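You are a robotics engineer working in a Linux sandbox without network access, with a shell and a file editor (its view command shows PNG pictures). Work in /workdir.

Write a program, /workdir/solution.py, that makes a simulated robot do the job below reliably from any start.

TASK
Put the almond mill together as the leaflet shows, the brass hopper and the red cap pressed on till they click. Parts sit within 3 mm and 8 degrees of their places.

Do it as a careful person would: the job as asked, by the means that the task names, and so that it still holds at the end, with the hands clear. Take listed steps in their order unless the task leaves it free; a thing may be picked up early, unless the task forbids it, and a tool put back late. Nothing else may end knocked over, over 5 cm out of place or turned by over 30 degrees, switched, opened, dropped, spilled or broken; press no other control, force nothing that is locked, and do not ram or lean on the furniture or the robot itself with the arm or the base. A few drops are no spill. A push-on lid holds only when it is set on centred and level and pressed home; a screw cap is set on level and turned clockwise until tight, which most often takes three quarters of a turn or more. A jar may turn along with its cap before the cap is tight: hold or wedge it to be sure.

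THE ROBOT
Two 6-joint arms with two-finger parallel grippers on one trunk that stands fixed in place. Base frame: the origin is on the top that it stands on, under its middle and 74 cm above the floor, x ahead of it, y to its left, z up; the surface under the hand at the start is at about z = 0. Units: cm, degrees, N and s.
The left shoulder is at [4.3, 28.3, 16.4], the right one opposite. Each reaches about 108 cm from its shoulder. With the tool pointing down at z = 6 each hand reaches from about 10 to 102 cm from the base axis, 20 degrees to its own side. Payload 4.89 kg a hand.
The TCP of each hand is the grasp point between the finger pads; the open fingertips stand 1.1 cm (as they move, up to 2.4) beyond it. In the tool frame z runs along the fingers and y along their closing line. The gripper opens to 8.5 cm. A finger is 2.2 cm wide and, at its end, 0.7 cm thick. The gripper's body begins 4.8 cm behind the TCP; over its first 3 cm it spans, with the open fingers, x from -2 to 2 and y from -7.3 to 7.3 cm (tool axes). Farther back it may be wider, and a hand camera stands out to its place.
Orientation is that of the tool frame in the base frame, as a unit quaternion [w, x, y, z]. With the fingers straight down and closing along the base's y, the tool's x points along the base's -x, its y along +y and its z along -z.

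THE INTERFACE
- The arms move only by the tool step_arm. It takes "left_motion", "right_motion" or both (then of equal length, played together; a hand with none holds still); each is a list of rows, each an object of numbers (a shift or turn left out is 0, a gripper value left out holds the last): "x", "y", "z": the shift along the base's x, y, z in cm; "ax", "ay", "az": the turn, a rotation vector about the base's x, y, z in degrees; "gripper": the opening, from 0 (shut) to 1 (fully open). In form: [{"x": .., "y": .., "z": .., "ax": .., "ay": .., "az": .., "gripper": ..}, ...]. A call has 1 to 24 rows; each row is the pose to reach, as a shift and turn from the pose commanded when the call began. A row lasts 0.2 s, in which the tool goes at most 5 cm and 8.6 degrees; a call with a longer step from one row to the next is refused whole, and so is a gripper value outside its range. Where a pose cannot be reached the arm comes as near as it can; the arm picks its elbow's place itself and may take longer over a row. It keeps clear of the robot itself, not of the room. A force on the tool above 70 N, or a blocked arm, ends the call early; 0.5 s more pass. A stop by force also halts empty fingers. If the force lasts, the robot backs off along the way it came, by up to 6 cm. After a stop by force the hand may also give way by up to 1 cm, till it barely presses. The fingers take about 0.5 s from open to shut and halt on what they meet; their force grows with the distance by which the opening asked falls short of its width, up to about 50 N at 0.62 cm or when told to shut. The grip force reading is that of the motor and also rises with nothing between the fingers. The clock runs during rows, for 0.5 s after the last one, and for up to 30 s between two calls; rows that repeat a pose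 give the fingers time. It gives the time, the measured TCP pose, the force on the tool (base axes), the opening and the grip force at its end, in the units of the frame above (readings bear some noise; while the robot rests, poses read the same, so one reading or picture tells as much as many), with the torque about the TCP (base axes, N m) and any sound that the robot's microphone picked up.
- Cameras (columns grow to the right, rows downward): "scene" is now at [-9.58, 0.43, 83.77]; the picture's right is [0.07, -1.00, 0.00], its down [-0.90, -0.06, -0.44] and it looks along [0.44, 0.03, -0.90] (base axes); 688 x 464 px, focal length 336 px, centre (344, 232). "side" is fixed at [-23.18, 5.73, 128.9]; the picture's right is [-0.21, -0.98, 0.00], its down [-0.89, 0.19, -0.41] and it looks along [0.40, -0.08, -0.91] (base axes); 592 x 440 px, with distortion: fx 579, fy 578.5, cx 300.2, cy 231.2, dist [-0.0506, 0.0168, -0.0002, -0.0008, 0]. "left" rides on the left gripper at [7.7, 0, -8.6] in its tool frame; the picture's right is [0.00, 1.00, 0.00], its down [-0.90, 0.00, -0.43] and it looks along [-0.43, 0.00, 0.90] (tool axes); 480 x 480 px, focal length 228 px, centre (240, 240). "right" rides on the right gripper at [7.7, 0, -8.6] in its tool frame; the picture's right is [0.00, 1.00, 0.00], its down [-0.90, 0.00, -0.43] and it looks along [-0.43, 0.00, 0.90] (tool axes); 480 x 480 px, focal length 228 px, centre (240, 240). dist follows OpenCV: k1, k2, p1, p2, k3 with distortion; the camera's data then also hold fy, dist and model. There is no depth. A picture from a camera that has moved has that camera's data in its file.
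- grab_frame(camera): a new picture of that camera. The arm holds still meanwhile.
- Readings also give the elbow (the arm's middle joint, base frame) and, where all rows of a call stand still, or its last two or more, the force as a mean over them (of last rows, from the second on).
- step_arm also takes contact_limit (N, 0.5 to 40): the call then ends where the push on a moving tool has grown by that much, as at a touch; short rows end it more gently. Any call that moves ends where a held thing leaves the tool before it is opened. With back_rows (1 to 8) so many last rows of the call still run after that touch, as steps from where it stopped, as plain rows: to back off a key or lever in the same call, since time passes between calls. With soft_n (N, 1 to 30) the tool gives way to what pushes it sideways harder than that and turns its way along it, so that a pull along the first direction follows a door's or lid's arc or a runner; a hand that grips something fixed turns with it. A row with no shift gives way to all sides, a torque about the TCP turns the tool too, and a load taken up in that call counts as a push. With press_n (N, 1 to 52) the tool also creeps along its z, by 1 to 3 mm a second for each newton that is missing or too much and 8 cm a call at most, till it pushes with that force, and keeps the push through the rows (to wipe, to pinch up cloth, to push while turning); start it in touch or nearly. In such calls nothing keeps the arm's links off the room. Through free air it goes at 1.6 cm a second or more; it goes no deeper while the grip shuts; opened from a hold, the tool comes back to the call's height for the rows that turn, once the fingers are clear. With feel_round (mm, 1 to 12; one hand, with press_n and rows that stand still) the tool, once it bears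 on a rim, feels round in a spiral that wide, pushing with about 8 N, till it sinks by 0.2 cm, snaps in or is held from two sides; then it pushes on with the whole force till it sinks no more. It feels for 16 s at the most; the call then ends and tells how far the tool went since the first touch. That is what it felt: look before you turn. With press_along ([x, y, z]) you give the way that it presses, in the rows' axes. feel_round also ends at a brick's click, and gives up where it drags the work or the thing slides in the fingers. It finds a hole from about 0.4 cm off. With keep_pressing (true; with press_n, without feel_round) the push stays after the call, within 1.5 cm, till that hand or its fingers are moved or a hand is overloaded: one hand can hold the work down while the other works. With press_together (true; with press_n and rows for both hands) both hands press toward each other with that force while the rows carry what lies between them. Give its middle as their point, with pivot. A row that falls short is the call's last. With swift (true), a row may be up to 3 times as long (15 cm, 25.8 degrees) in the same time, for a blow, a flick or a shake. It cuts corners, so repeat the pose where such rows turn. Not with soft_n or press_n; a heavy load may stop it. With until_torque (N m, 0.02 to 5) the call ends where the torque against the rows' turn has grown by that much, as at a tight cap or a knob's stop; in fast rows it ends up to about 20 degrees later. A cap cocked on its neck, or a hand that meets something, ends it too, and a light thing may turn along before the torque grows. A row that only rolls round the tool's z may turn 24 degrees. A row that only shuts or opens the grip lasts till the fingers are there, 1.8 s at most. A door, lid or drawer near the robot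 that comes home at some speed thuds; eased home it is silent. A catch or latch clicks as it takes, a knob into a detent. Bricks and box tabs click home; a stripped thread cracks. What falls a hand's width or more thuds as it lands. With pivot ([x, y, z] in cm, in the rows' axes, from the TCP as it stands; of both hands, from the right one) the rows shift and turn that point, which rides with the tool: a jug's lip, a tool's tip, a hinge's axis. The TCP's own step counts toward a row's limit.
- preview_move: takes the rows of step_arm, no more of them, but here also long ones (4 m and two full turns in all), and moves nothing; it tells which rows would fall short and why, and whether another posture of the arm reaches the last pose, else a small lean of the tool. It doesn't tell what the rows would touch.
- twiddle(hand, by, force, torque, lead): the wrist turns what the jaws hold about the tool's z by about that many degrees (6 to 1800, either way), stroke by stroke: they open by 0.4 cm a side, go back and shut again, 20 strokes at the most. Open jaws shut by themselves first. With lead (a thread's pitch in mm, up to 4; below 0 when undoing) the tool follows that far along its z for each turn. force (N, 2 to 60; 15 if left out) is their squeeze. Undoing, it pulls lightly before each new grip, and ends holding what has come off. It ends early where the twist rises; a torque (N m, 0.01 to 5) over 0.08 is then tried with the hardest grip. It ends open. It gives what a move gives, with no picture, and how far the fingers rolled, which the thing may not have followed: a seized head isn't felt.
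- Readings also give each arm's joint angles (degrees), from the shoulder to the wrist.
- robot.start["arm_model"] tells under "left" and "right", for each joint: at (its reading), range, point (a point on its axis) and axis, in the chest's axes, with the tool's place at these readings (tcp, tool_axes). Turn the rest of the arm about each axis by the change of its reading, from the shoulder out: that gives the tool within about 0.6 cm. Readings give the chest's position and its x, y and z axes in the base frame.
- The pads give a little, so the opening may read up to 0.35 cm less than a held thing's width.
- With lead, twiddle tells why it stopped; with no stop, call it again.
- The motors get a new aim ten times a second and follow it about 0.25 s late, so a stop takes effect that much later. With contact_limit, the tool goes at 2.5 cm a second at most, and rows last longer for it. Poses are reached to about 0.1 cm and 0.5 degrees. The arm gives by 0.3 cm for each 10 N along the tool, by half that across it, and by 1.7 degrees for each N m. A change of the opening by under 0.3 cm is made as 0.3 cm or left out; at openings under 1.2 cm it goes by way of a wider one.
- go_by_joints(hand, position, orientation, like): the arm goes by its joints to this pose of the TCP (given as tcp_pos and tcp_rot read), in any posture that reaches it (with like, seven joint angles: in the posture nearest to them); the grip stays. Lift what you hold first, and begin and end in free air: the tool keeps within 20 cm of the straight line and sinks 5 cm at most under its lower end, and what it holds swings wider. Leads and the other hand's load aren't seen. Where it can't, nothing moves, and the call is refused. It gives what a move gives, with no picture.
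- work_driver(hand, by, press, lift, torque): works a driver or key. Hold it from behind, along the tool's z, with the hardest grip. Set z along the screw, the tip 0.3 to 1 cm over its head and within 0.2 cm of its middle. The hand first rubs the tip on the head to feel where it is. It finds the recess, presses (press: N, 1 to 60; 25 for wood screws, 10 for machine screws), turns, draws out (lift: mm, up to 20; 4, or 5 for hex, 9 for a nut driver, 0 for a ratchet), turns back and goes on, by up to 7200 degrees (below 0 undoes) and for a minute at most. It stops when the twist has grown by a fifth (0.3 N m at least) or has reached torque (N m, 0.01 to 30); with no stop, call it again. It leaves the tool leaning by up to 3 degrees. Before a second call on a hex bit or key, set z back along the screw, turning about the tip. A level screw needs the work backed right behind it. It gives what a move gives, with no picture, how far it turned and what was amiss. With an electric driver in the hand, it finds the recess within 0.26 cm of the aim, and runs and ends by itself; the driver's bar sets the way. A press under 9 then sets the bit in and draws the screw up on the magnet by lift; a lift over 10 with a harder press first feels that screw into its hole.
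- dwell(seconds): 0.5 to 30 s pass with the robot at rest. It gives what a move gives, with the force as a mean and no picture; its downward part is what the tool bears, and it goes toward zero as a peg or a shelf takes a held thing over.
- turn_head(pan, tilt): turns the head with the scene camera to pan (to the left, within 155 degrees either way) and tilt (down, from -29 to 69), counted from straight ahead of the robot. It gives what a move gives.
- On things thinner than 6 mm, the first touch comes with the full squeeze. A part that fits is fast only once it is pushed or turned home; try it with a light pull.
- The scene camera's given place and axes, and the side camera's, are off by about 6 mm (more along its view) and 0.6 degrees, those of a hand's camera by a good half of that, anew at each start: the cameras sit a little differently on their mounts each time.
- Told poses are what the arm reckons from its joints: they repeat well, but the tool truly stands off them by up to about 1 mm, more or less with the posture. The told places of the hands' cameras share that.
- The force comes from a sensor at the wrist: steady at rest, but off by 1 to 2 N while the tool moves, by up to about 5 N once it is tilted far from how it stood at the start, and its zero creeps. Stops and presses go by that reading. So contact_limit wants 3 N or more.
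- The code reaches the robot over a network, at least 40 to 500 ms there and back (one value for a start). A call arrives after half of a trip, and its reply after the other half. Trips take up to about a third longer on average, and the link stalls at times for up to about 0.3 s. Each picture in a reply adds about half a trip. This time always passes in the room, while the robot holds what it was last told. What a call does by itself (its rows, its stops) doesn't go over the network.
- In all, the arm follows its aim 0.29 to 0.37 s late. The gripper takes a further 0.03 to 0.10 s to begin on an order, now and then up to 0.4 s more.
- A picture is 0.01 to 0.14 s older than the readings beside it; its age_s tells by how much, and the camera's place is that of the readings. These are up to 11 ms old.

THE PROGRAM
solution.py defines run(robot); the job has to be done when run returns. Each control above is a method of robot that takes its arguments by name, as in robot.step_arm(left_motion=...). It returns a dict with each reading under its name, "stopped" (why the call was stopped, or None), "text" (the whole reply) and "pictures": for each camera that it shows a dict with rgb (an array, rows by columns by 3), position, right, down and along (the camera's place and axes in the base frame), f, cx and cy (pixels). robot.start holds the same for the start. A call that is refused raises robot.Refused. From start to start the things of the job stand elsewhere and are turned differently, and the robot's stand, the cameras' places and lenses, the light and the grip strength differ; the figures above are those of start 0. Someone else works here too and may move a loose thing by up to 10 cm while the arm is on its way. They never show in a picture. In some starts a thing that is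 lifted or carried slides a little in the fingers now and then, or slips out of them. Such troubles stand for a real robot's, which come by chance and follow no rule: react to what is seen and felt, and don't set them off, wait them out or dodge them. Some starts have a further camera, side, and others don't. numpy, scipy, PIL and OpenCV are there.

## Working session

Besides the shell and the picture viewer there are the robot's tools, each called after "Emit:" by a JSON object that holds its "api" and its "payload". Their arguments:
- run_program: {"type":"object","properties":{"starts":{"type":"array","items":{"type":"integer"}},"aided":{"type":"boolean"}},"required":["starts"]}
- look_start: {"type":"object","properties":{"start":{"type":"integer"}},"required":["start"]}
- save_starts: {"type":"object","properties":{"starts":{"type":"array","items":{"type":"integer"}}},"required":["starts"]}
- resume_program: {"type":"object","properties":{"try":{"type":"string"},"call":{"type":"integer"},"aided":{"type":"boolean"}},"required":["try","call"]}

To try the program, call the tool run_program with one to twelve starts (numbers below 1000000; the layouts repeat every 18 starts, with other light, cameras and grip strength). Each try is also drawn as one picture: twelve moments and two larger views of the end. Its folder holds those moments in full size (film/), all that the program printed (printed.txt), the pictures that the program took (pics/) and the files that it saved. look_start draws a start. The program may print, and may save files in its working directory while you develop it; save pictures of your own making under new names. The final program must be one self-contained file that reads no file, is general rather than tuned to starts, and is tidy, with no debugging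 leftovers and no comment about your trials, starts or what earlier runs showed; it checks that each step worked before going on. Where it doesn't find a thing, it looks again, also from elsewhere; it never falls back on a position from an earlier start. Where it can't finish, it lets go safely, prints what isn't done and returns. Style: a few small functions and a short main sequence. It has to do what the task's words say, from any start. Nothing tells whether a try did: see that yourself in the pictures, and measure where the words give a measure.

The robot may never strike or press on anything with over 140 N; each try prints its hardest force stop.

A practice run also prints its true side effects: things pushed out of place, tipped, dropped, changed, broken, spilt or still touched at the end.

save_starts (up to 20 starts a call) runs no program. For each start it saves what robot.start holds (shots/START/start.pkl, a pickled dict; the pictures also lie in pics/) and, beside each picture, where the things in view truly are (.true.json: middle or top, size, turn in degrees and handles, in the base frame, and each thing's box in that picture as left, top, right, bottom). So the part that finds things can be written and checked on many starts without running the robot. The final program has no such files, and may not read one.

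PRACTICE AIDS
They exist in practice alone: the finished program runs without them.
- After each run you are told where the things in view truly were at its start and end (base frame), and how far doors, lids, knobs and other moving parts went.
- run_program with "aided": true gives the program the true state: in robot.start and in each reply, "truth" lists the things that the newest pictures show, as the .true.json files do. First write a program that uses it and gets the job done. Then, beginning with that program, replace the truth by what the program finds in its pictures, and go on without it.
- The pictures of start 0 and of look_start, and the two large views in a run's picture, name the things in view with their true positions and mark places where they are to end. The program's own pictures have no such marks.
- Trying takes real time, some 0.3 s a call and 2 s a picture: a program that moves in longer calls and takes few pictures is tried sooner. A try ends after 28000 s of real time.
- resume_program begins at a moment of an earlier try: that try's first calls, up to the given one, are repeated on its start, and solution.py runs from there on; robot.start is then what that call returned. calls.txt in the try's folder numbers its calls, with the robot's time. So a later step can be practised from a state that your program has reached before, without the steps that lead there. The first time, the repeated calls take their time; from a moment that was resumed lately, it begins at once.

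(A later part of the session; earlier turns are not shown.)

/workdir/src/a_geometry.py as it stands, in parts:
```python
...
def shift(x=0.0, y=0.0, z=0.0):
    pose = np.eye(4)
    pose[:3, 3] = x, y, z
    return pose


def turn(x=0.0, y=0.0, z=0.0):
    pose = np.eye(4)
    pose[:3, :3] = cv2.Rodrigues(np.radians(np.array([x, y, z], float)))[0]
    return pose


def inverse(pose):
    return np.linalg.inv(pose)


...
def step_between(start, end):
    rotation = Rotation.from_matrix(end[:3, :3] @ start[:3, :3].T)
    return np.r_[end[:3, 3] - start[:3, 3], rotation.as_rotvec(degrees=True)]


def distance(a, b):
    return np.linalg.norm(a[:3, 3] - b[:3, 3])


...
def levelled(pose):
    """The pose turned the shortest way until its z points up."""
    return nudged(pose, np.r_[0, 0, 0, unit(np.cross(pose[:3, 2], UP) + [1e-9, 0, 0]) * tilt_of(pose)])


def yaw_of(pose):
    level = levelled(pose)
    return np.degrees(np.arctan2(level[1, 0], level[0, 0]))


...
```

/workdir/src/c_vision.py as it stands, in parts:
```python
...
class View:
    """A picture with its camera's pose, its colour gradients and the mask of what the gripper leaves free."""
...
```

Emit:
{"api": "run_program", "payload": {"starts": [1000,1], "aided": true}}

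```text
start 1000: the program ran to its end; ended at 40 s after 33 calls; force stops 0; side effects: none; picture: runs/006_start1000/film.png
truly, at the start (base frame, cm): mill foot middle [41.5, 0.2, 1.4], turned -178.0 degrees; catch cup middle [42.7, 31.4, 3.8], turned -152.0 degrees; burr housing middle [26.6, 23.6, 2.3], turned -165.0 degrees; ring burr middle [35.0, 12.9, 2.1], turned -54.0 degrees; burr spindle middle [41.5, 19.2, 6.6], turned -79.0 degrees; hopper lid middle [37.0, -28.2, 2.0], turned -173.0 degrees; mill crank middle [48.7, -27.7, 2.1], turned 167.0 degrees; wooden grip middle [35.7, -14.9, 2.8], turned -92.0 degrees; hopper middle [44.7, -19.0, 4.1], turned 31.0 degrees; spindle cap middle [37.6, -10.5, 1.8], turned 15.0 degrees; mill leaflet middle [61.8, 1.0, 13.3], turned -89.0 degrees; napkin middle [38.6, -53.8, 3.2], its own corners [[39.8, -46.5, 0.0], [44.9, -54.2, 0.4], [37.7, -61.8, 0.1], [34.3, -54.5, 3.5]], 19% lying open; crank board middle [37.0, -21.5, 1.0], turned -90.0 degrees; mill parts board middle [34.5, 23.4, 1.2], turned -79.0 degrees
truly, at the end (base frame, cm): mill foot middle [41.5, 0.2, 1.4], turned -178.0 degrees; catch cup middle [42.7, 31.4, 3.8], turned -152.0 degrees; burr housing middle [26.6, 23.6, 2.3], turned -165.0 degrees; ring burr middle [35.0, 12.9, 2.1], turned -54.0 degrees; burr spindle middle [41.5, 19.2, 6.6], turned -79.0 degrees; hopper lid middle [37.0, -28.2, 2.0], turned -173.0 degrees; mill crank middle [48.7, -27.7, 2.1], turned 167.0 degrees; wooden grip middle [35.7, -14.9, 2.8], turned -92.0 degrees; hopper middle [43.7, -16.1, 4.1], turned 28.0 degrees; spindle cap middle [37.6, -10.5, 1.8], turned 15.0 degrees; crank board middle [37.0, -21.5, 1.0], turned -90.0 degrees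; mill leaflet middle [61.8, 1.0, 13.3], turned -89.0 degrees; napkin middle [38.6, -53.8, 3.2], its own corners [[39.8, -46.5, 0.0], [44.9, -54.2, 0.4], [37.7, -61.8, 0.1], [34.3, -54.5, 3.5]], 19% lying open; mill parts board middle [34.5, 23.4, 1.2], turned -79.0 degrees
[-20.  10. -10.] 6 0  1.9 err [-0.13  0.01 -0.02] [-0.11 -0.11  0.  ]
[0. 0. 0.] 1 0  3.0 err [-0.07  0.    0.02] [0.   0.11 0.  ]
[0. 0. 0.] 1 0  4.0 err [-0.07  0.    0.02] [0.   0.11 0.  ]
[0.04 0.   0.  ] 1 0  5.0 err [0.   0.02 0.  ] [0.   0.11 0.  ]
[0.04 0.   0.  ] 1 0  6.0 err [-0.04  0.02  0.  ] [0.   0.11 0.  ]
[0.04 0.   0.  ] 1 0  7.0 err [0.02 0.02 0.  ] [0.   0.11 0.  ]
[0.04 0.   0.  ] 1 0  8.0 err [-0.02  0.02  0.  ] [0.   0.11 0.  ]
[0.04 0.   0.  ] 1 0  9.1 err [-0.06  0.02  0.  ] [0.   0.11 0.  ]
[-0.04  0.    0.  ] 1 0  10.1 err [-0.02  0.02  0.  ] [0.   0.11 0.  ]
[-0.04  0.    0.  ] 1 0  11.1 err [0.02 0.02 0.  ] [0.   0.11 0.  ]
[-0.04  0.    0.  ] 1 0  12.1 err [-0.05 -0.02 -0.01] [0.   0.11 0.  ]
[-0.04  0.    0.  ] 1 0  13.2 err [-0.01 -0.02 -0.01] [0.   0.11 0.  ]
[-0.04  0.    0.  ] 1 0  14.2 err [ 0.03 -0.02 -0.01] [0.   0.11 0.  ]
[0.   0.05 0.  ] 1 0  15.2 err [ 0.03 -0.07 -0.01] [0.   0.11 0.  ]
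[0.   0.05 0.  ] 1 0  16.2 err [-0.06  0.01 -0.01] [0.   0.11 0.  ]
[0.   0.05 0.  ] 1 0  17.2 err [-0.06 -0.04 -0.01] [0.   0.11 0.  ]
[ 0.   -0.05  0.  ] 1 0  18.2 err [-0.06  0.01 -0.01] [0.   0.11 0.  ]
[ 0.   -0.05  0.  ] 1 0  19.3 err [-0.05 -0.07 -0.01] [0.   0.11 0.  ]
[ 0.   -0.05  0.  ] 1 0  20.3 err [-0.06 -0.01 -0.01] [0.   0.11 0.  ]
[ 0.  0. -2.] 2 0  21.5 err [-0.04  0.01  0.  ] [0.   0.11 0.  ]
[ 0.  0. -2.] 2 0 {'contact_limit': 4} 23.1 err [-0.03  0.   -0.01] [0.   0.11 0.  ]
[ 0.  0. -1.] 2 0 {'contact_limit': 4} 24.3 err [-0.03  0.03  0.04] [0. 0. 0.]
[ 0.  0. -1.] 5 0 {'contact_limit': 4} 26.2 err [-0.06  0.02 -0.01] [0.   0.11 0.  ]
[0. 0. 6.] 3 0  27.6 err [-0.08  0.02  0.03] [0. 0. 0.]
[ 0.  0. -2.] 2 1  29.0 err [-0.02  0.03  0.01] [0.   0.11 0.  ]
[0. 5. 0.] 2 1  30.4 err [-0.01 -0.01 -0.04] [0.   0.11 0.  ]
[ 0.  0. -2.] 2 1  31.8 err [ 0.   -0.03  0.01] [0.   0.11 0.  ]
[ 0. -5.  0.] 2 1  33.3 err [-0.07  0.   -0.02] [0.11 0.11 0.  ]
[ 0.  0. -2.] 2 1  34.7 err [-0.06  0.04  0.04] [0.   0.11 0.  ]
[5. 0. 0.] 2 1  36.1 err [-0.05 -0.02 -0.04] [0.   0.11 0.  ]
[ 0.  0. -2.] 2 1  37.5 err [-0.04 -0.03  0.  ] [0.   0.11 0.  ]
[-5.  0.  0.] 2 1  38.9 err [-0.02 -0.02 -0.01] [0. 0. 0.]
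[ 0.  0. -2.] 2 1  40.4 err [ 0.   -0.02  0.02] [0. 0. 0.]

start 1: the program ran to its end; ended at 42 s after 33 calls; force stops 0; side effects: none; picture: runs/006_start1/film.png
truly, at the start (base frame, cm): mill foot middle [40.5, 2.3, 1.4], turned -101.0 degrees; catch cup middle [39.5, 32.3, 3.8], turned -174.0 degrees; burr housing middle [36.2, 15.8, 2.3], turned 88.0 degrees; ring burr middle [23.5, 28.9, 1.8], turned 99.0 degrees; burr spindle middle [43.3, 19.5, 6.6], turned -85.0 degrees; hopper lid middle [24.5, -22.4, 1.8], turned -172.0 degrees; mill crank middle [34.5, -11.4, 2.1], turned -138.0 degrees; wooden grip middle [20.0, -16.0, 1.8], turned -64.0 degrees; hopper middle [44.7, -20.5, 4.1], turned 29.0 degrees; spindle cap middle [24.9, -29.4, 1.8], turned -72.0 degrees; mill leaflet middle [62.5, 6.1, 13.3], turned -92.0 degrees; crank board middle [37.3, -21.8, 1.0], turned -94.0 degrees; mill parts board middle [36.9, 24.5, 1.2], turned -85.0 degrees; napkin middle [38.6, -53.8, 3.2], its own corners [[39.8, -46.5, 0.0], [44.9, -54.2, 0.4], [37.7, -61.8, 0.1], [34.3, -54.5, 3.5]], 19% lying open
truly, at the end (base frame, cm): mill foot middle [40.5, 2.3, 1.4], turned -101.0 degrees; catch cup middle [39.5, 32.3, 3.8], turned -174.0 degrees; burr housing middle [36.2, 15.8, 2.3], turned 88.0 degrees; ring burr middle [23.5, 28.9, 1.8], turned 99.0 degrees; burr spindle middle [43.3, 19.5, 6.6], turned -85.0 degrees; hopper lid middle [24.5, -22.4, 1.8], turned -172.0 degrees; mill crank middle [34.5, -11.4, 2.1], turned -138.0 degrees; wooden grip middle [20.0, -16.0, 1.8], turned -64.0 degrees; hopper middle [44.7, -20.5, 4.1], turned 29.0 degrees; spindle cap middle [24.9, -29.4, 1.8], turned -72.0 degrees; crank board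 middle [37.3, -21.8, 1.0], turned -94.0 degrees; mill leaflet middle [62.5, 6.1, 13.3], turned -92.0 degrees; mill parts board middle [36.9, 24.5, 1.2], turned -85.0 degrees; napkin middle [38.6, -53.8, 3.2], its own corners [[39.8, -46.5, 0.0], [44.9, -54.2, 0.4], [37.7, -61.8, 0.1], [34.3, -54.5, 3.5]], 19% lying open
[-20.  10. -10.] 6 0  2.0 err [-0.02 -0.   -0.01] [-0.11 -0.11 -0.  ]
[0. 0. 0.] 1 0  3.0 err [ 0.   -0.01 -0.01] [0.11 0.11 0.  ]
[0. 0. 0.] 1 0  4.1 err [ 0.   -0.01  0.  ] [0. 0. 0.]
[0.04 0.   0.  ] 1 0  5.2 err [-0.04 -0.01  0.  ] [0. 0. 0.]
[0.04 0.   0.  ] 1 0  6.3 err [ 0.05 -0.    0.02] [0. 0. 0.]
[0.04 0.   0.  ] 1 0  7.3 err [0.   0.01 0.02] [0. 0. 0.]
[0.04 0.   0.  ] 1 0  8.4 err [-0.04  0.01  0.02] [0. 0. 0.]
[0.04 0.   0.  ] 1 0  9.5 err [ 0.    0.05 -0.02] [ 0.11 -0.    0.  ]
[-0.04  0.    0.  ] 1 0  10.6 err [ 0.04  0.05 -0.02] [0. 0. 0.]
[-0.04  0.    0.  ] 1 0  11.6 err [-0.01  0.02 -0.02] [0. 0. 0.]
[-0.04  0.    0.  ] 1 0  12.7 err [ 0.03  0.02 -0.02] [0. 0. 0.]
[-0.04  0.    0.  ] 1 0  13.8 err [-0.04 -0.02 -0.02] [0. 0. 0.]
[-0.04  0.    0.  ] 1 0  14.8 err [ 0.   -0.02 -0.02] [0. 0. 0.]
[0.   0.05 0.  ] 1 0  15.9 err [ 0.   -0.06 -0.02] [0. 0. 0.]
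[0.   0.05 0.  ] 1 0  17.0 err [-0.02 -0.   -0.02] [0. 0. 0.]
[0.   0.05 0.  ] 1 0  18.1 err [-0.02 -0.06 -0.02] [ 0.11 -0.    0.  ]
[ 0.   -0.05  0.  ] 1 0  19.1 err [-0.02 -0.01 -0.02] [0. 0. 0.]
[ 0.   -0.05  0.  ] 1 0  20.2 err [-0.02  0.04 -0.02] [0. 0. 0.]
[ 0.   -0.05  0.  ] 1 0  21.3 err [ 0.02 -0.02 -0.04] [0.11 0.11 0.  ]
[ 0.  0. -2.] 2 0  22.6 err [-0.01 -0.02  0.04] [ 0.    0.11 -0.  ]
[ 0.  0. -2.] 2 0 {'contact_limit': 4} 24.2 err [ 0.01 -0.    0.  ] [ 0.    0.11 -0.  ]
[ 0.  0. -1.] 2 0 {'contact_limit': 4} 25.5 err [ 0.02  0.01 -0.01] [ 0.    0.11 -0.  ]
[ 0.  0. -1.] 5 0 {'contact_limit': 4} 27.4 err [ 0.03 -0.   -0.  ] [0. 0. 0.]
[0. 0. 6.] 3 0  28.9 err [-0.01 -0.03  0.  ] [ 0.11 -0.    0.  ]
[ 0.  0. -2.] 2 1  30.3 err [-0.01 -0.02  0.03] [ 0.    0.11 -0.  ]
[0. 5. 0.] 2 1  31.8 err [-0.03  0.03 -0.01] [ 0.    0.11 -0.  ]
[ 0.  0. -2.] 2 1  33.3 err [0.02 0.05 0.02] [ 0.11 -0.    0.  ]
[ 0. -5.  0.] 2 1  34.7 err [-0.03 -0.    0.01] [0.11 0.11 0.  ]
[ 0.  0. -2.] 2 1  36.2 err [0.   0.02 0.05] [ 0.    0.11 -0.  ]
[5. 0. 0.] 2 1  37.7 err [-0.03 -0.02 -0.03] [ 0.    0.11 -0.  ]
[ 0.  0. -2.] 2 1  39.2 err [-0.02  0.02 -0.  ] [ 0.    0.11 -0.  ]
[-5.  0.  0.] 2 1  40.6 err [-0.03  0.04  0.02] [0. 0. 0.]
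[ 0.  0. -2.] 2 1  42.1 err [-0.02  0.02  0.03] [ 0.11 -0.    0.  ]
```

```bash
cd /workdir; ls -ld --time-style=full-iso runs/*
```

```text
drwxr-xr-x 4 agent agent 4096 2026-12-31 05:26:11.667859207 +0000 runs/002_start0
drwxr-xr-x 4 agent agent 4096 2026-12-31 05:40:12.247889929 +0000 runs/003_start10
drwxr-xr-x 4 agent agent 4096 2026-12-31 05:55:40.387923852 +0000 runs/005_start1000
drwxr-xr-x 4 agent agent 4096 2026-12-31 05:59:37.871932532 +0000 runs/006_start1
drwxr-xr-x 4 agent agent 4096 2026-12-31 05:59:38.443932553 +0000 runs/006_start1000
```

```bash
cd /workdir/src; cat > e_hand.py <<'E'
from c_vision import *  # DEV


# ---------------------------------------------------------------- hands

FINGERS_DOWN = turn(y=180)


class Trouble(Exception):
    """A step did not work as planned."""


def tool_pose(position, yaw=0.0, pitch=0.0):
    return shift(*position) @ turn(z=yaw) @ turn(y=pitch) @ FINGERS_DOWN


def tool_yaw(pose):
    return yaw_of(pose @ FINGERS_DOWN)


def tool_path(start, end, fractions):
    """Tool poses on the straight way from start to end; the wrist never turns through its far side."""
    first, last = (np.r_[pose[:3, 3], step_between(levelled(pose), pose)[3:], yaw_of(pose)]
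                   for pose in (start @ FINGERS_DOWN, end @ FINGERS_DOWN))
    blends = [first + (last - first) * fraction for fraction in fractions]
    return [shift(*blend[:3]) @ turn(*blend[3:6]) @ turn(z=blend[6]) @ FINGERS_DOWN for blend in blends]


def tool_steps(start, end, stride, swing):
    """The way from start to end in steps of at most stride (cm) and swing (degrees)."""
    probes = tool_path(start, end, np.linspace(0, 1, 5))
    angle = 4 * max(np.linalg.norm(step_between(a, b)[3:]) for a, b in itertools.pairwise(probes))
    count = int(max(distance(start, end) / stride, angle / swing)) + 1
    return tool_path(start, end, np.arange(1, count + 1) / count)


class Hand:
    """One arm with its gripper and camera."""

    def __init__(self, robot, side):
        self.robot, self.side, self.sign = robot, side, 1 if side == "left" else -1
        self.read(robot.start)
        self.aim, self.mount_error = self.pose, np.eye(4)
        self.told_mount = inverse(self.pose) @ View(robot.start["pictures"][side]).told

    def read(self, reply):
        self.pose = shift(*reply[f"{self.side}_tcp_pos"])
        self.pose[:3, :3] = Rotation.from_quat(np.roll(reply[f"{self.side}_tcp_rot"], -1)).as_matrix()
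        self.width, self.force = reply[f"{self.side}_grip_width"], np.array(reply[f"{self.side}_wrist_force"])
        self.stopped, self.text = reply["stopped"] or "", reply["text"]

    def rows(self, poses, opening=None):
        grip = {} if opening is None else {"gripper": float(np.clip(opening / 8.5, 0, 1))}
        rows = [dict(zip(("x", "y", "z", "ax", "ay", "az"), step_between(self.aim, pose).tolist()), **grip)
                for pose in poses]
        return {f"{self.side}_motion": rows}

    def play(self, poses, opening=None, **options):
        """Go through the poses. True if nothing stopped the arm."""
        for first in range(0, len(poses), 24):
            batch, start = poses[first:first + 24], self.aim
            self.read(self.robot.step_arm(**self.rows(batch, opening), **options))
            self.aim = batch[-1]
            miss = step_between(self.aim, self.pose)
            if "row's line" in self.stopped and distance(start, self.aim) > 0.05:
                way, gone = step_between(start, self.aim)[:3], step_between(start, self.pose)[:3]
                self.aim = tool_path(start, self.aim, [gone @ way / (way @ way)])[0]
            elif self.stopped or "press_n" in options or np.abs(miss / [1, 1, 1, 4, 4, 4]).max() > 0.7:
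                self.aim = self.pose
            if self.stopped:
                return False
        return True

    def move(self, goal, opening=None, stride=3.5):
        """Go to the goal through free air, easing in at the end."""
        steps = [self.aim] + tool_steps(self.aim, goal, stride, 8)
        return self.play(steps[1:-1] + tool_path(steps[-2], goal, [0.75, 1, 1]), opening)

    def feel(self, goal, limit=4.0, stride=0.5):
        """Go slowly toward the goal until something is touched. True if the goal was reached."""
        return self.play(tool_steps(self.aim, goal, stride, 3), contact_limit=limit)

    def grip(self, opening):
        return self.play([self.aim], opening)

    def reaches(self, *goals):
        poses = [self.aim]
        for goal in goals:
            poses += tool_steps(poses[-1], goal, 40, 70)
        try:
            return "short" not in self.robot.preview_move(**self.rows(poses[1:]))["text"]
        except self.robot.Refused:
            return False

    def view(self):
        return View(self.robot.grab_frame(camera=self.side)["pictures"][self.side], self)
E
cat > ../dev/logger.py <<'E'

# ---- practice logging
import pickle, time, sys
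LOG=[]; TAG=['']
class Spy:
    def __init__(s,robot):
        s._r=robot; s.start=robot.start; s.Refused=robot.Refused; s.last=robot.start; s.n=0; s.t0=time.time(); s.busy=0
        LOG.append(dict(tag='start',start=robot.start))
    def __getattr__(s,name):
        f=getattr(s._r,name)
        def call(**k):
            t=time.time(); r=f(**k); s.n+=1; s.busy+=time.time()-t
            if name=='grab_frame':
                c=k['camera']; fr=sys._getframe(2)
                LOG.append(dict(tag=TAG[0],by=fr.f_code.co_name,side=c,pic=dict(r['pictures'][c]),w=s.last.get(c+'_grip_width'),truth=r.get('truth'),call=s.n))
            elif 'clock' in r: s.last=r
            return r
        return call
def save_log():
    for l in LOG[1:]:
        if not isinstance(l['pic']['rgb'],bytes): l['pic']['rgb']=cv2.imencode('.png',np.ascontiguousarray(l['pic']['rgb']))[1].tobytes()
    pickle.dump(LOG,open('log.pkl','wb'))
E
cd ..; cat src/a_*.py src/b_*.py src/c_*.py src/e_*.py | grep -v '# DEV' > solution.py; cat dev/logger.py >> solution.py; cat >> solution.py <<'E'
def run(robot):
    robot=Spy(robot)
    try:
        hands=[Hand(robot,s) for s in ('left','right')]
        T={t['name']:t for t in robot.start['truth']}
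        def shot(h,tag):
            TAG[0]=tag; robot.grab_frame(camera=h.side); T.update({t['name']:t for t in LOG[-1]['truth']})
            if h.stopped or 'short' in h.text: print(tag,h.stopped,[l for l in h.text.split('\n') if 'short' in l])
        for h in hands:
            h.move(tool_pose([*h.pose[:2,3],34])); h.move(tool_pose([40,38*h.sign,31]))
        for h,names in zip(hands,(['catch cup','burr housing','ring burr','burr spindle'],['hopper','hopper lid','mill crank','spindle cap','wooden grip'])):
            s=h.sign; f=np.array(T['mill foot']['centre'])*[1,1,0]
            shot(h,'survey')
            for p in ([29,24*s,29],[40,12*s,31]): h.move(tool_pose(p)); shot(h,'survey')
            for p in (tool_pose(f+[0,0,16]),tool_pose(f+[0,-4*s,17],-75*s)): h.move(p); shot(h,'foot')
            for n in names:
                c=np.array(T[n]['centre'])*[1,1,0]
                for d in ([8,7*s,16],[1,-7*s,16]):
                    g=tool_pose(c+d+[0,0,3*(n in('hopper','burr spindle'))])
                    if h.reaches(g): h.move(g); shot(h,n)
                    else: print('no reach',n,g[:3,3])
            h.move(tool_pose([40,38*s,31]))
    finally: save_log(); print('real',time.time()-robot.t0)
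E
```

```text
(no output)
```

Emit:
{"api": "run_program", "payload": {"starts": [108,109,110,111,112,113,114,115,116], "aided": true}}

```text
start 108: the program ran to its end; ended at 80 s after 78 calls; force stops 0; side effects: none; picture: runs/007_start108/film.png
truly, at the start (base frame, cm): mill foot middle [26.8, 6.3, 1.4], turned -173.0 degrees; catch cup middle [29.0, 24.7, 3.8], turned 66.0 degrees; burr housing middle [19.1, 19.9, 2.2], turned -30.0 degrees; ring burr middle [42.4, 27.7, 2.1], turned 43.0 degrees; burr spindle middle [37.3, 24.8, 6.6], turned -87.0 degrees; hopper lid middle [26.2, -9.9, 2.0], turned -169.0 degrees; mill crank middle [21.0, -28.4, 2.4], turned 159.0 degrees; wooden grip middle [25.7, -18.8, 2.8], turned 175.0 degrees; hopper middle [39.4, -9.3, 4.1], turned 144.0 degrees; spindle cap middle [22.1, -22.7, 1.8], turned -98.0 degrees; mill leaflet middle [57.6, 5.3, 13.3], turned -89.0 degrees; crank board middle [31.6, -18.7, 1.0], turned -89.0 degrees; mill parts board middle [31.0, 30.0, 1.2], turned -87.0 degrees; napkin middle [33.6, -48.8, 3.2], its own corners [[34.8, -41.5, 0.0], [39.9, -49.2, 0.4], [32.7, -56.8, 0.1], [29.3, -49.5, 3.5]], 19% lying open
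truly, at the end (base frame, cm): mill foot middle [26.8, 6.3, 1.4], turned -173.0 degrees; catch cup middle [29.0, 24.7, 3.8], turned 66.0 degrees; burr housing middle [19.1, 19.9, 2.2], turned -30.0 degrees; ring burr middle [42.4, 27.7, 2.1], turned 43.0 degrees; burr spindle middle [37.3, 24.8, 6.6], turned -87.0 degrees; hopper lid middle [26.2, -9.9, 2.0], turned -169.0 degrees; mill crank middle [21.0, -28.4, 2.4], turned 159.0 degrees; wooden grip middle [25.7, -18.8, 2.8], turned 175.0 degrees; hopper middle [39.4, -9.3, 4.1], turned 144.0 degrees; spindle cap middle [22.1, -22.7, 1.8], turned -98.0 degrees; napkin middle [33.6, -48.8, 3.2], its own corners [[34.8, -41.5, 0.0], [39.9, -49.2, 0.4], [32.7, -56.8, 0.1], [29.3, -49.5, 3.5]], 19% lying open; mill parts board middle [31.0, 30.0, 1.2], turned -87.0 degrees; crank board middle [31.6, -18.7, 1.0], turned -89.0 degrees; mill leaflet middle [57.6, 5.3, 13.3], turned -89.0 degrees
real 75.24793457984924

start 109: the program ran to its end; ended at 81 s after 78 calls; force stops 0; side effects: none; picture: runs/007_start109/film.png
truly, at the start (base frame, cm): mill foot middle [40.5, 2.3, 1.4], turned -101.0 degrees; catch cup middle [39.5, 32.3, 3.8], turned -174.0 degrees; burr housing middle [36.2, 15.8, 2.3], turned 88.0 degrees; ring burr middle [23.5, 28.9, 1.8], turned 99.0 degrees; burr spindle middle [43.3, 19.5, 6.6], turned -85.0 degrees; hopper lid middle [24.5, -22.4, 1.8], turned -172.0 degrees; mill crank middle [34.5, -11.4, 2.1], turned -138.0 degrees; wooden grip middle [20.0, -16.0, 1.8], turned -64.0 degrees; hopper middle [44.7, -20.5, 4.1], turned 29.0 degrees; spindle cap middle [24.9, -29.4, 1.8], turned -72.0 degrees; mill leaflet middle [62.5, 6.1, 13.3], turned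 -92.0 degrees; mill parts board middle [36.9, 24.5, 1.2], turned -85.0 degrees; crank board middle [37.3, -21.8, 1.0], turned -94.0 degrees; napkin middle [38.6, -53.8, 3.2], its own corners [[39.8, -46.5, 0.0], [44.9, -54.2, 0.4], [37.7, -61.8, 0.1], [34.3, -54.5, 3.5]], 19% lying open
truly, at the end (base frame, cm): mill foot middle [40.5, 2.3, 1.4], turned -101.0 degrees; catch cup middle [39.5, 32.3, 3.8], turned -174.0 degrees; burr housing middle [36.2, 15.8, 2.3], turned 88.0 degrees; ring burr middle [23.5, 28.9, 1.8], turned 99.0 degrees; burr spindle middle [43.3, 19.5, 6.6], turned -85.0 degrees; hopper lid middle [24.5, -22.4, 1.8], turned -172.0 degrees; mill crank middle [34.5, -11.4, 2.1], turned -138.0 degrees; wooden grip middle [20.0, -16.0, 1.8], turned -64.0 degrees; hopper middle [44.7, -20.5, 4.1], turned 29.0 degrees; spindle cap middle [24.9, -29.4, 1.8], turned -72.0 degrees; napkin middle [38.6, -53.8, 3.2], its own corners [[39.8, -46.5, 0.0], [44.9, -54.2, 0.4], [37.7, -61.8, 0.1], [34.3, -54.5, 3.5]], 19% lying open; mill parts board middle [36.9, 24.5, 1.2], turned -85.0 degrees; crank board middle [37.3, -21.8, 1.0], turned -94.0 degrees; mill leaflet middle [62.5, 6.1, 13.3], turned -92.0 degrees
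real 75.73163747787476

start 110: the program ran to its end; ended at 84 s after 78 calls; force stops 0; side effects: none; picture: runs/007_start110/film.png
truly, at the start (base frame, cm): mill foot middle [34.7, 1.2, 1.4], turned 73.0 degrees; catch cup middle [43.7, 32.2, 3.5], turned 6.0 degrees; burr housing middle [21.6, 29.1, 2.3], turned 170.0 degrees; ring burr middle [29.7, 32.9, 2.1], turned 40.0 degrees; burr spindle middle [35.2, 18.5, 6.6], turned -96.0 degrees; hopper lid middle [19.2, -31.6, 1.6], turned 39.0 degrees; mill crank middle [30.5, -22.0, 2.5], turned 149.0 degrees; wooden grip middle [25.9, -10.3, 2.8], turned 66.0 degrees; hopper middle [40.1, -11.8, 4.1], turned -180.0 degrees; spindle cap middle [42.2, -33.9, 0.8], turned -39.0 degrees; mill leaflet middle [57.2, -1.3, 13.3], turned -90.0 degrees; crank board middle [32.0, -21.5, 1.0], turned -90.0 degrees
truly, at the end (base frame, cm): mill foot middle [34.7, 1.2, 1.4], turned 73.0 degrees; catch cup middle [43.7, 32.2, 3.5], turned 6.0 degrees; burr housing middle [21.6, 29.1, 2.3], turned 170.0 degrees; ring burr middle [29.7, 32.9, 2.1], turned 40.0 degrees; burr spindle middle [35.2, 18.5, 6.6], turned -96.0 degrees; hopper lid middle [19.2, -31.6, 1.6], turned 39.0 degrees; mill crank middle [30.5, -22.0, 2.5], turned 149.0 degrees; wooden grip middle [25.9, -10.3, 2.8], turned 66.0 degrees; hopper middle [40.1, -11.8, 4.1], turned -180.0 degrees; spindle cap middle [42.2, -33.9, 0.8], turned -39.0 degrees; napkin middle [33.6, -53.8, 3.2], its own corners [[34.8, -46.5, 0.0], [39.9, -54.2, 0.4], [32.7, -61.8, 0.1], [29.3, -54.5, 3.5]], 19% lying open; mill parts board middle [29.7, 24.6, 1.2], turned -96.0 degrees; crank board middle [32.0, -21.5, 1.0], turned -90.0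 degrees
real 79.24335169792175

start 111: the program ran to its end; ended at 81 s after 78 calls; force stops 0; side effects: none; picture: runs/007_start111/film.png
truly, at the start (base frame, cm): mill foot middle [35.6, 0.5, 1.4], turned -20.0 degrees; catch cup middle [46.6, 32.7, 3.8], turned 12.0 degrees; burr housing middle [32.9, 31.1, 2.3], turned -164.0 degrees; ring burr middle [24.6, 21.2, 1.8], turned -116.0 degrees; burr spindle middle [43.6, 22.3, 6.6], turned -85.0 degrees; hopper lid middle [24.5, -32.4, 1.6], turned 44.0 degrees; mill crank middle [49.9, -29.0, 1.5], turned -95.0 degrees; wooden grip middle [37.3, -26.0, 2.8], turned -160.0 degrees; hopper middle [33.2, -16.8, 4.1], turned 10.0 degrees; spindle cap middle [52.3, -20.2, 0.8], turned 161.0 degrees; mill leaflet middle [62.4, 2.1, 13.3], turned -92.0 degrees; mill parts board middle [37.1, 27.2, 1.2], turned -85.0 degrees; crank board middle [37.0, -21.5, 1.0], turned -90.0 degrees
truly, at the end (base frame, cm): mill foot middle [35.6, 0.5, 1.4], turned -20.0 degrees; catch cup middle [46.6, 32.7, 3.8], turned 12.0 degrees; burr housing middle [32.9, 31.1, 2.3], turned -164.0 degrees; ring burr middle [24.6, 21.2, 1.8], turned -116.0 degrees; burr spindle middle [43.6, 22.3, 6.6], turned -85.0 degrees; hopper lid middle [24.5, -32.4, 1.6], turned 44.0 degrees; mill crank middle [49.9, -29.0, 1.5], turned -95.0 degrees; wooden grip middle [37.3, -26.0, 2.8], turned -160.0 degrees; hopper middle [33.2, -16.8, 4.1], turned 10.0 degrees; spindle cap middle [52.3, -20.2, 0.8], turned 161.0 degrees; napkin middle [38.6, -53.8, 3.2], its own corners [[39.8, -46.5, 0.0], [44.9, -54.2, 0.4], [37.7, -61.8, 0.1], [34.3, -54.5, 3.5]], 19% lying open; mill parts board middle [37.1, 27.2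, 1.2], turned -85.0 degrees; crank board middle [37.0, -21.5, 1.0], turned -90.0 degrees
real 75.14656710624695

start 112: the program ran to its end; ended at 96 s after 78 calls; force stops 0; side effects: none; picture: runs/007_start112/film.png
truly, at the start (base frame, cm): mill foot middle [25.4, 6.5, 1.4], turned -176.0 degrees; catch cup middle [39.4, 34.0, 3.8], turned -160.0 degrees; burr housing middle [19.9, 32.3, 2.3], turned -53.0 degrees; ring burr middle [13.7, 21.7, 1.8], turned 113.0 degrees; burr spindle middle [32.7, 22.5, 6.6], turned -95.0 degrees; hopper lid middle [14.5, -15.3, 1.6], turned -95.0 degrees; mill crank middle [21.2, -23.6, 2.6], turned -140.0 degrees; wooden grip middle [38.7, -13.8, 2.8], turned 11.0 degrees; hopper middle [31.6, -6.4, 4.1], turned 35.0 degrees; spindle cap middle [13.6, -7.5, 0.8], turned -83.0 degrees; mill leaflet middle [52.6, 5.0, 13.3], turned -90.0 degrees; mill parts board middle [27.2, 28.5, 1.2], turned -95.0 degrees; crank board middle [27.8, -16.9, 1.0], turned -90.0 degrees
truly, at the end (base frame, cm): mill foot middle [25.4, 6.5, 1.4], turned -176.0 degrees; catch cup middle [39.4, 34.0, 3.8], turned -160.0 degrees; burr housing middle [19.9, 32.3, 2.3], turned -53.0 degrees; ring burr middle [13.7, 21.7, 1.8], turned 113.0 degrees; burr spindle middle [32.7, 22.5, 6.6], turned -95.0 degrees; hopper lid middle [14.5, -15.3, 1.6], turned -95.0 degrees; mill crank middle [21.2, -23.6, 2.6], turned -140.0 degrees; wooden grip middle [38.7, -13.8, 2.8], turned 11.0 degrees; hopper middle [31.6, -6.4, 4.1], turned 35.0 degrees; spindle cap middle [13.6, -7.5, 0.8], turned -83.0 degrees; napkin middle [28.6, -48.8, 3.2], its own corners [[29.8, -41.5, 0.0], [34.9, -49.1, 0.4], [27.7, -56.8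, 0.1], [24.4, -49.5, 3.5]], 19% lying open; mill parts board middle [27.2, 28.5, 1.2], turned -95.0 degrees; crank board middle [27.8, -16.9, 1.0], turned -90.0 degrees; mill leaflet middle [52.6, 5.0, 13.3], turned -90.0 degrees
real 87.10847592353821

start 113: the program ran to its end; ended at 113 s after 78 calls; force stops 0; side effects: none; picture: runs/007_start113/film.png
truly, at the start (base frame, cm): mill foot middle [43.2, 3.1, 1.4], turned 169.0 degrees; catch cup middle [25.9, 36.5, 3.5], turned -146.0 degrees; burr housing middle [23.7, 24.4, 2.1], turned -161.0 degrees; ring burr middle [32.1, 21.9, 2.1], turned 42.0 degrees; burr spindle middle [42.7, 18.9, 6.6], turned -88.0 degrees; hopper lid middle [26.5, -15.0, 2.0], turned -151.0 degrees; mill crank middle [41.3, -33.7, 2.1], turned 114.0 degrees; wooden grip middle [36.7, -17.3, 2.8], turned -1.0 degrees; hopper middle [44.4, -9.7, 3.9], turned 72.0 degrees; spindle cap middle [34.8, -33.1, 1.8], turned -84.0 degrees; mill leaflet middle [62.8, 2.2, 13.3], turned -91.0 degrees; crank board middle [37.2, -22.4, 1.0], turned -90.0 degrees; mill parts board middle [36.5, 24.2, 1.2], turned -88.0 degrees; napkin middle [38.6, -53.8, 3.2], its own corners [[39.8, -46.5, 0.0], [44.9, -54.2, 0.4], [37.7, -61.8, 0.1], [34.3, -54.5, 3.5]], 19% lying open
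truly, at the end (base frame, cm): mill foot middle [43.2, 3.1, 1.4], turned 169.0 degrees; catch cup middle [25.9, 36.5, 3.5], turned -146.0 degrees; burr housing middle [23.7, 24.4, 2.1], turned -161.0 degrees; ring burr middle [32.1, 21.9, 2.1], turned 42.0 degrees; burr spindle middle [42.7, 18.9, 6.6], turned -88.0 degrees; hopper lid middle [26.5, -15.0, 2.0], turned -151.0 degrees; mill crank middle [41.3, -33.7, 2.1], turned 114.0 degrees; wooden grip middle [36.7, -17.3, 2.8], turned -1.0 degrees; hopper middle [44.4, -9.7, 3.9], turned 72.0 degrees; spindle cap middle [34.8, -33.1, 1.8], turned -84.0 degrees; napkin middle [38.6, -53.8, 3.2], its own corners [[39.8, -46.5, 0.0], [44.9, -54.2, 0.4], [37.7, -61.8, 0.1], [34.3, -54.5, 3.5]], 19% lying open; mill parts board middle [36.5, 24.2, 1.2], turned -88.0 degrees; crank board middle [37.2, -22.4, 1.0], turned -90.0 degrees
real 97.41099977493286

start 114: the program ran to its end; ended at 102 s after 78 calls; force stops 0; side effects: none; picture: runs/007_start114/film.png
truly, at the start (base frame, cm): mill foot middle [23.8, 0.8, 1.4], turned -132.0 degrees; catch cup middle [39.6, 27.8, 3.5], turned -89.0 degrees; burr housing middle [26.0, 28.3, 2.3], turned 90.0 degrees; ring burr middle [22.7, 36.2, 1.8], turned 53.0 degrees; burr spindle middle [31.9, 17.8, 6.6], turned -93.0 degrees; hopper lid middle [15.1, -16.7, 1.8], turned -31.0 degrees; mill crank middle [25.9, -28.0, 2.5], turned -55.0 degrees; wooden grip middle [32.4, -32.1, 2.8], turned 18.0 degrees; hopper middle [35.3, -23.8, 4.1], turned -4.0 degrees; spindle cap middle [36.5, -7.8, 0.8], turned -87.0 degrees; mill leaflet middle [52.9, 2.1, 13.3], turned -90.0 degrees; crank board middle [27.6, -22.0, 1.0], turned -91.0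 degrees; mill parts board middle [26.2, 23.6, 1.2], turned -93.0 degrees; napkin middle [28.6, -53.8, 3.2], its own corners [[29.8, -46.5, 0.0], [34.9, -54.2, 0.4], [27.7, -61.8, 0.1], [24.3, -54.5, 3.5]], 19% lying open
truly, at the end (base frame, cm): mill foot middle [23.8, 0.8, 1.4], turned -132.0 degrees; catch cup middle [39.6, 27.8, 3.5], turned -89.0 degrees; burr housing middle [26.0, 28.3, 2.3], turned 90.0 degrees; ring burr middle [22.7, 36.2, 1.8], turned 53.0 degrees; burr spindle middle [31.9, 17.8, 6.6], turned -93.0 degrees; hopper lid middle [15.1, -16.7, 1.8], turned -31.0 degrees; mill crank middle [25.9, -28.0, 2.5], turned -55.0 degrees; wooden grip middle [32.4, -32.1, 2.8], turned 18.0 degrees; hopper middle [35.3, -23.8, 4.1], turned -4.0 degrees; spindle cap middle [36.5, -7.8, 0.8], turned -87.0 degrees; napkin middle [28.6, -53.8, 3.2], its own corners [[29.8, -46.5, 0.0], [34.9, -54.2, 0.4], [27.7, -61.8, 0.1], [24.3, -54.5, 3.5]], 19% lying open; mill parts board middle [26.2, 23.6, 1.2], turned -93.0 degrees; crank board middle [27.6, -22.0, 1.0], turned -91.0 degrees; mill leaflet middle [52.9, 2.1, 13.3], turned -90.0 degrees
real 92.71458721160889

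start 115: the program ran to its end; ended at 101 s after 78 calls; force stops 0; side effects: none; picture: runs/007_start115/film.png
truly, at the start (base frame, cm): mill foot middle [30.1, -3.5, 1.4], turned -100.0 degrees; catch cup middle [22.1, 20.8, 3.8], turned -23.0 degrees; burr housing middle [21.8, 30.6, 2.1], turned -47.0 degrees; ring burr middle [30.1, 15.9, 2.1], turned 74.0 degrees; burr spindle middle [38.0, 13.0, 6.6], turned -90.0 degrees; hopper lid middle [37.0, -35.8, 2.0], turned 16.0 degrees; mill crank middle [26.0, -30.1, 2.8], turned -90.0 degrees; wooden grip middle [40.9, -29.1, 2.8], turned -169.0 degrees; hopper middle [26.8, -19.0, 4.1], turned -83.0 degrees; spindle cap middle [27.3, -37.2, 1.8], turned 59.0 degrees; mill leaflet middle [55.5, -8.6, 13.3], turned -90.0 degrees; crank board middle [32.0, -26.5, 1.0], turned -90.0 degrees; mill parts board middle [32.0, 18.5, 1.2], turned -90.0 degrees
truly, at the end (base frame, cm): mill foot middle [30.1, -3.5, 1.4], turned -100.0 degrees; catch cup middle [22.1, 20.8, 3.8], turned -23.0 degrees; burr housing middle [21.8, 30.6, 2.1], turned -47.0 degrees; ring burr middle [30.1, 15.9, 2.1], turned 74.0 degrees; burr spindle middle [38.0, 13.0, 6.6], turned -90.0 degrees; hopper lid middle [37.0, -35.8, 2.0], turned 16.0 degrees; mill crank middle [26.0, -30.1, 2.8], turned -90.0 degrees; wooden grip middle [40.9, -29.1, 2.8], turned -169.0 degrees; hopper middle [26.8, -19.0, 4.1], turned -83.0 degrees; spindle cap middle [27.3, -37.2, 1.8], turned 59.0 degrees; crank board middle [32.0, -26.5, 1.0], turned -90.0 degrees; napkin middle [33.6, -58.8, 3.2], its own corners [[34.8, -51.5, 0.0], [39.9, -59.2, 0.4], [32.7, -66.8, 0.1], [29.3, -59.5, 3.5]], 19% lying open; mill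 parts board middle [32.0, 18.5, 1.2], turned -90.0 degrees; mill leaflet middle [55.5, -8.6, 13.3], turned -90.0 degrees
real 90.44603443145752

start 116: the program ran to its end; ended at 83 s after 78 calls; force stops 0; side effects: none; picture: runs/007_start116/film.png
truly, at the start (base frame, cm): mill foot middle [36.3, -1.6, 1.4], turned -86.0 degrees; catch cup middle [42.8, 31.3, 3.5], turned 27.0 degrees; burr housing middle [27.2, 27.2, 2.3], turned -75.0 degrees; ring burr middle [40.0, 19.6, 2.1], turned -165.0 degrees; burr spindle middle [43.0, 13.0, 6.6], turned -90.0 degrees; hopper lid middle [33.6, -15.6, 2.0], turned -23.0 degrees; mill crank middle [31.6, -33.9, 2.5], turned 167.0 degrees; wooden grip middle [43.4, -21.8, 2.8], turned -173.0 degrees; hopper middle [50.6, -33.1, 3.8], turned -52.0 degrees; spindle cap middle [30.8, -28.7, 1.8], turned -170.0 degrees; mill leaflet middle [62.1, -1.9, 13.3], turned -90.0 degrees; mill parts board middle [37.0, 18.5, 1.2], turned -90.0 degrees; crank board middle [37.0, -26.5, 1.0], turned -90.0 degrees
truly, at the end (base frame, cm): mill foot middle [36.3, -1.6, 1.4], turned -86.0 degrees; catch cup middle [42.8, 31.3, 3.5], turned 27.0 degrees; burr housing middle [27.2, 27.2, 2.3], turned -75.0 degrees; ring burr middle [40.0, 19.6, 2.1], turned -165.0 degrees; burr spindle middle [43.0, 13.0, 6.6], turned -90.0 degrees; hopper lid middle [33.6, -15.6, 2.0], turned -23.0 degrees; mill crank middle [31.6, -33.9, 2.5], turned 167.0 degrees; wooden grip middle [43.4, -21.8, 2.8], turned -173.0 degrees; hopper middle [50.6, -33.1, 3.8], turned -52.0 degrees; spindle cap middle [30.8, -28.7, 1.8], turned -170.0 degrees; crank board middle [37.0, -26.5, 1.0], turned -90.0 degrees; napkin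 middle [38.6, -58.8, 3.2], its own corners [[39.8, -51.5, 0.0], [44.9, -59.2, 0.4], [37.7, -66.8, 0.1], [34.3, -59.5, 3.5]], 19% lying open; mill parts board middle [37.0, 18.5, 1.2], turned -90.0 degrees
real 77.59513592720032
```

```bash
cd /workdir; df -h . | tail -1; du -sh runs
```

```text
/dev/vda        252G  1.9G   80G   3% /
414M	runs
```

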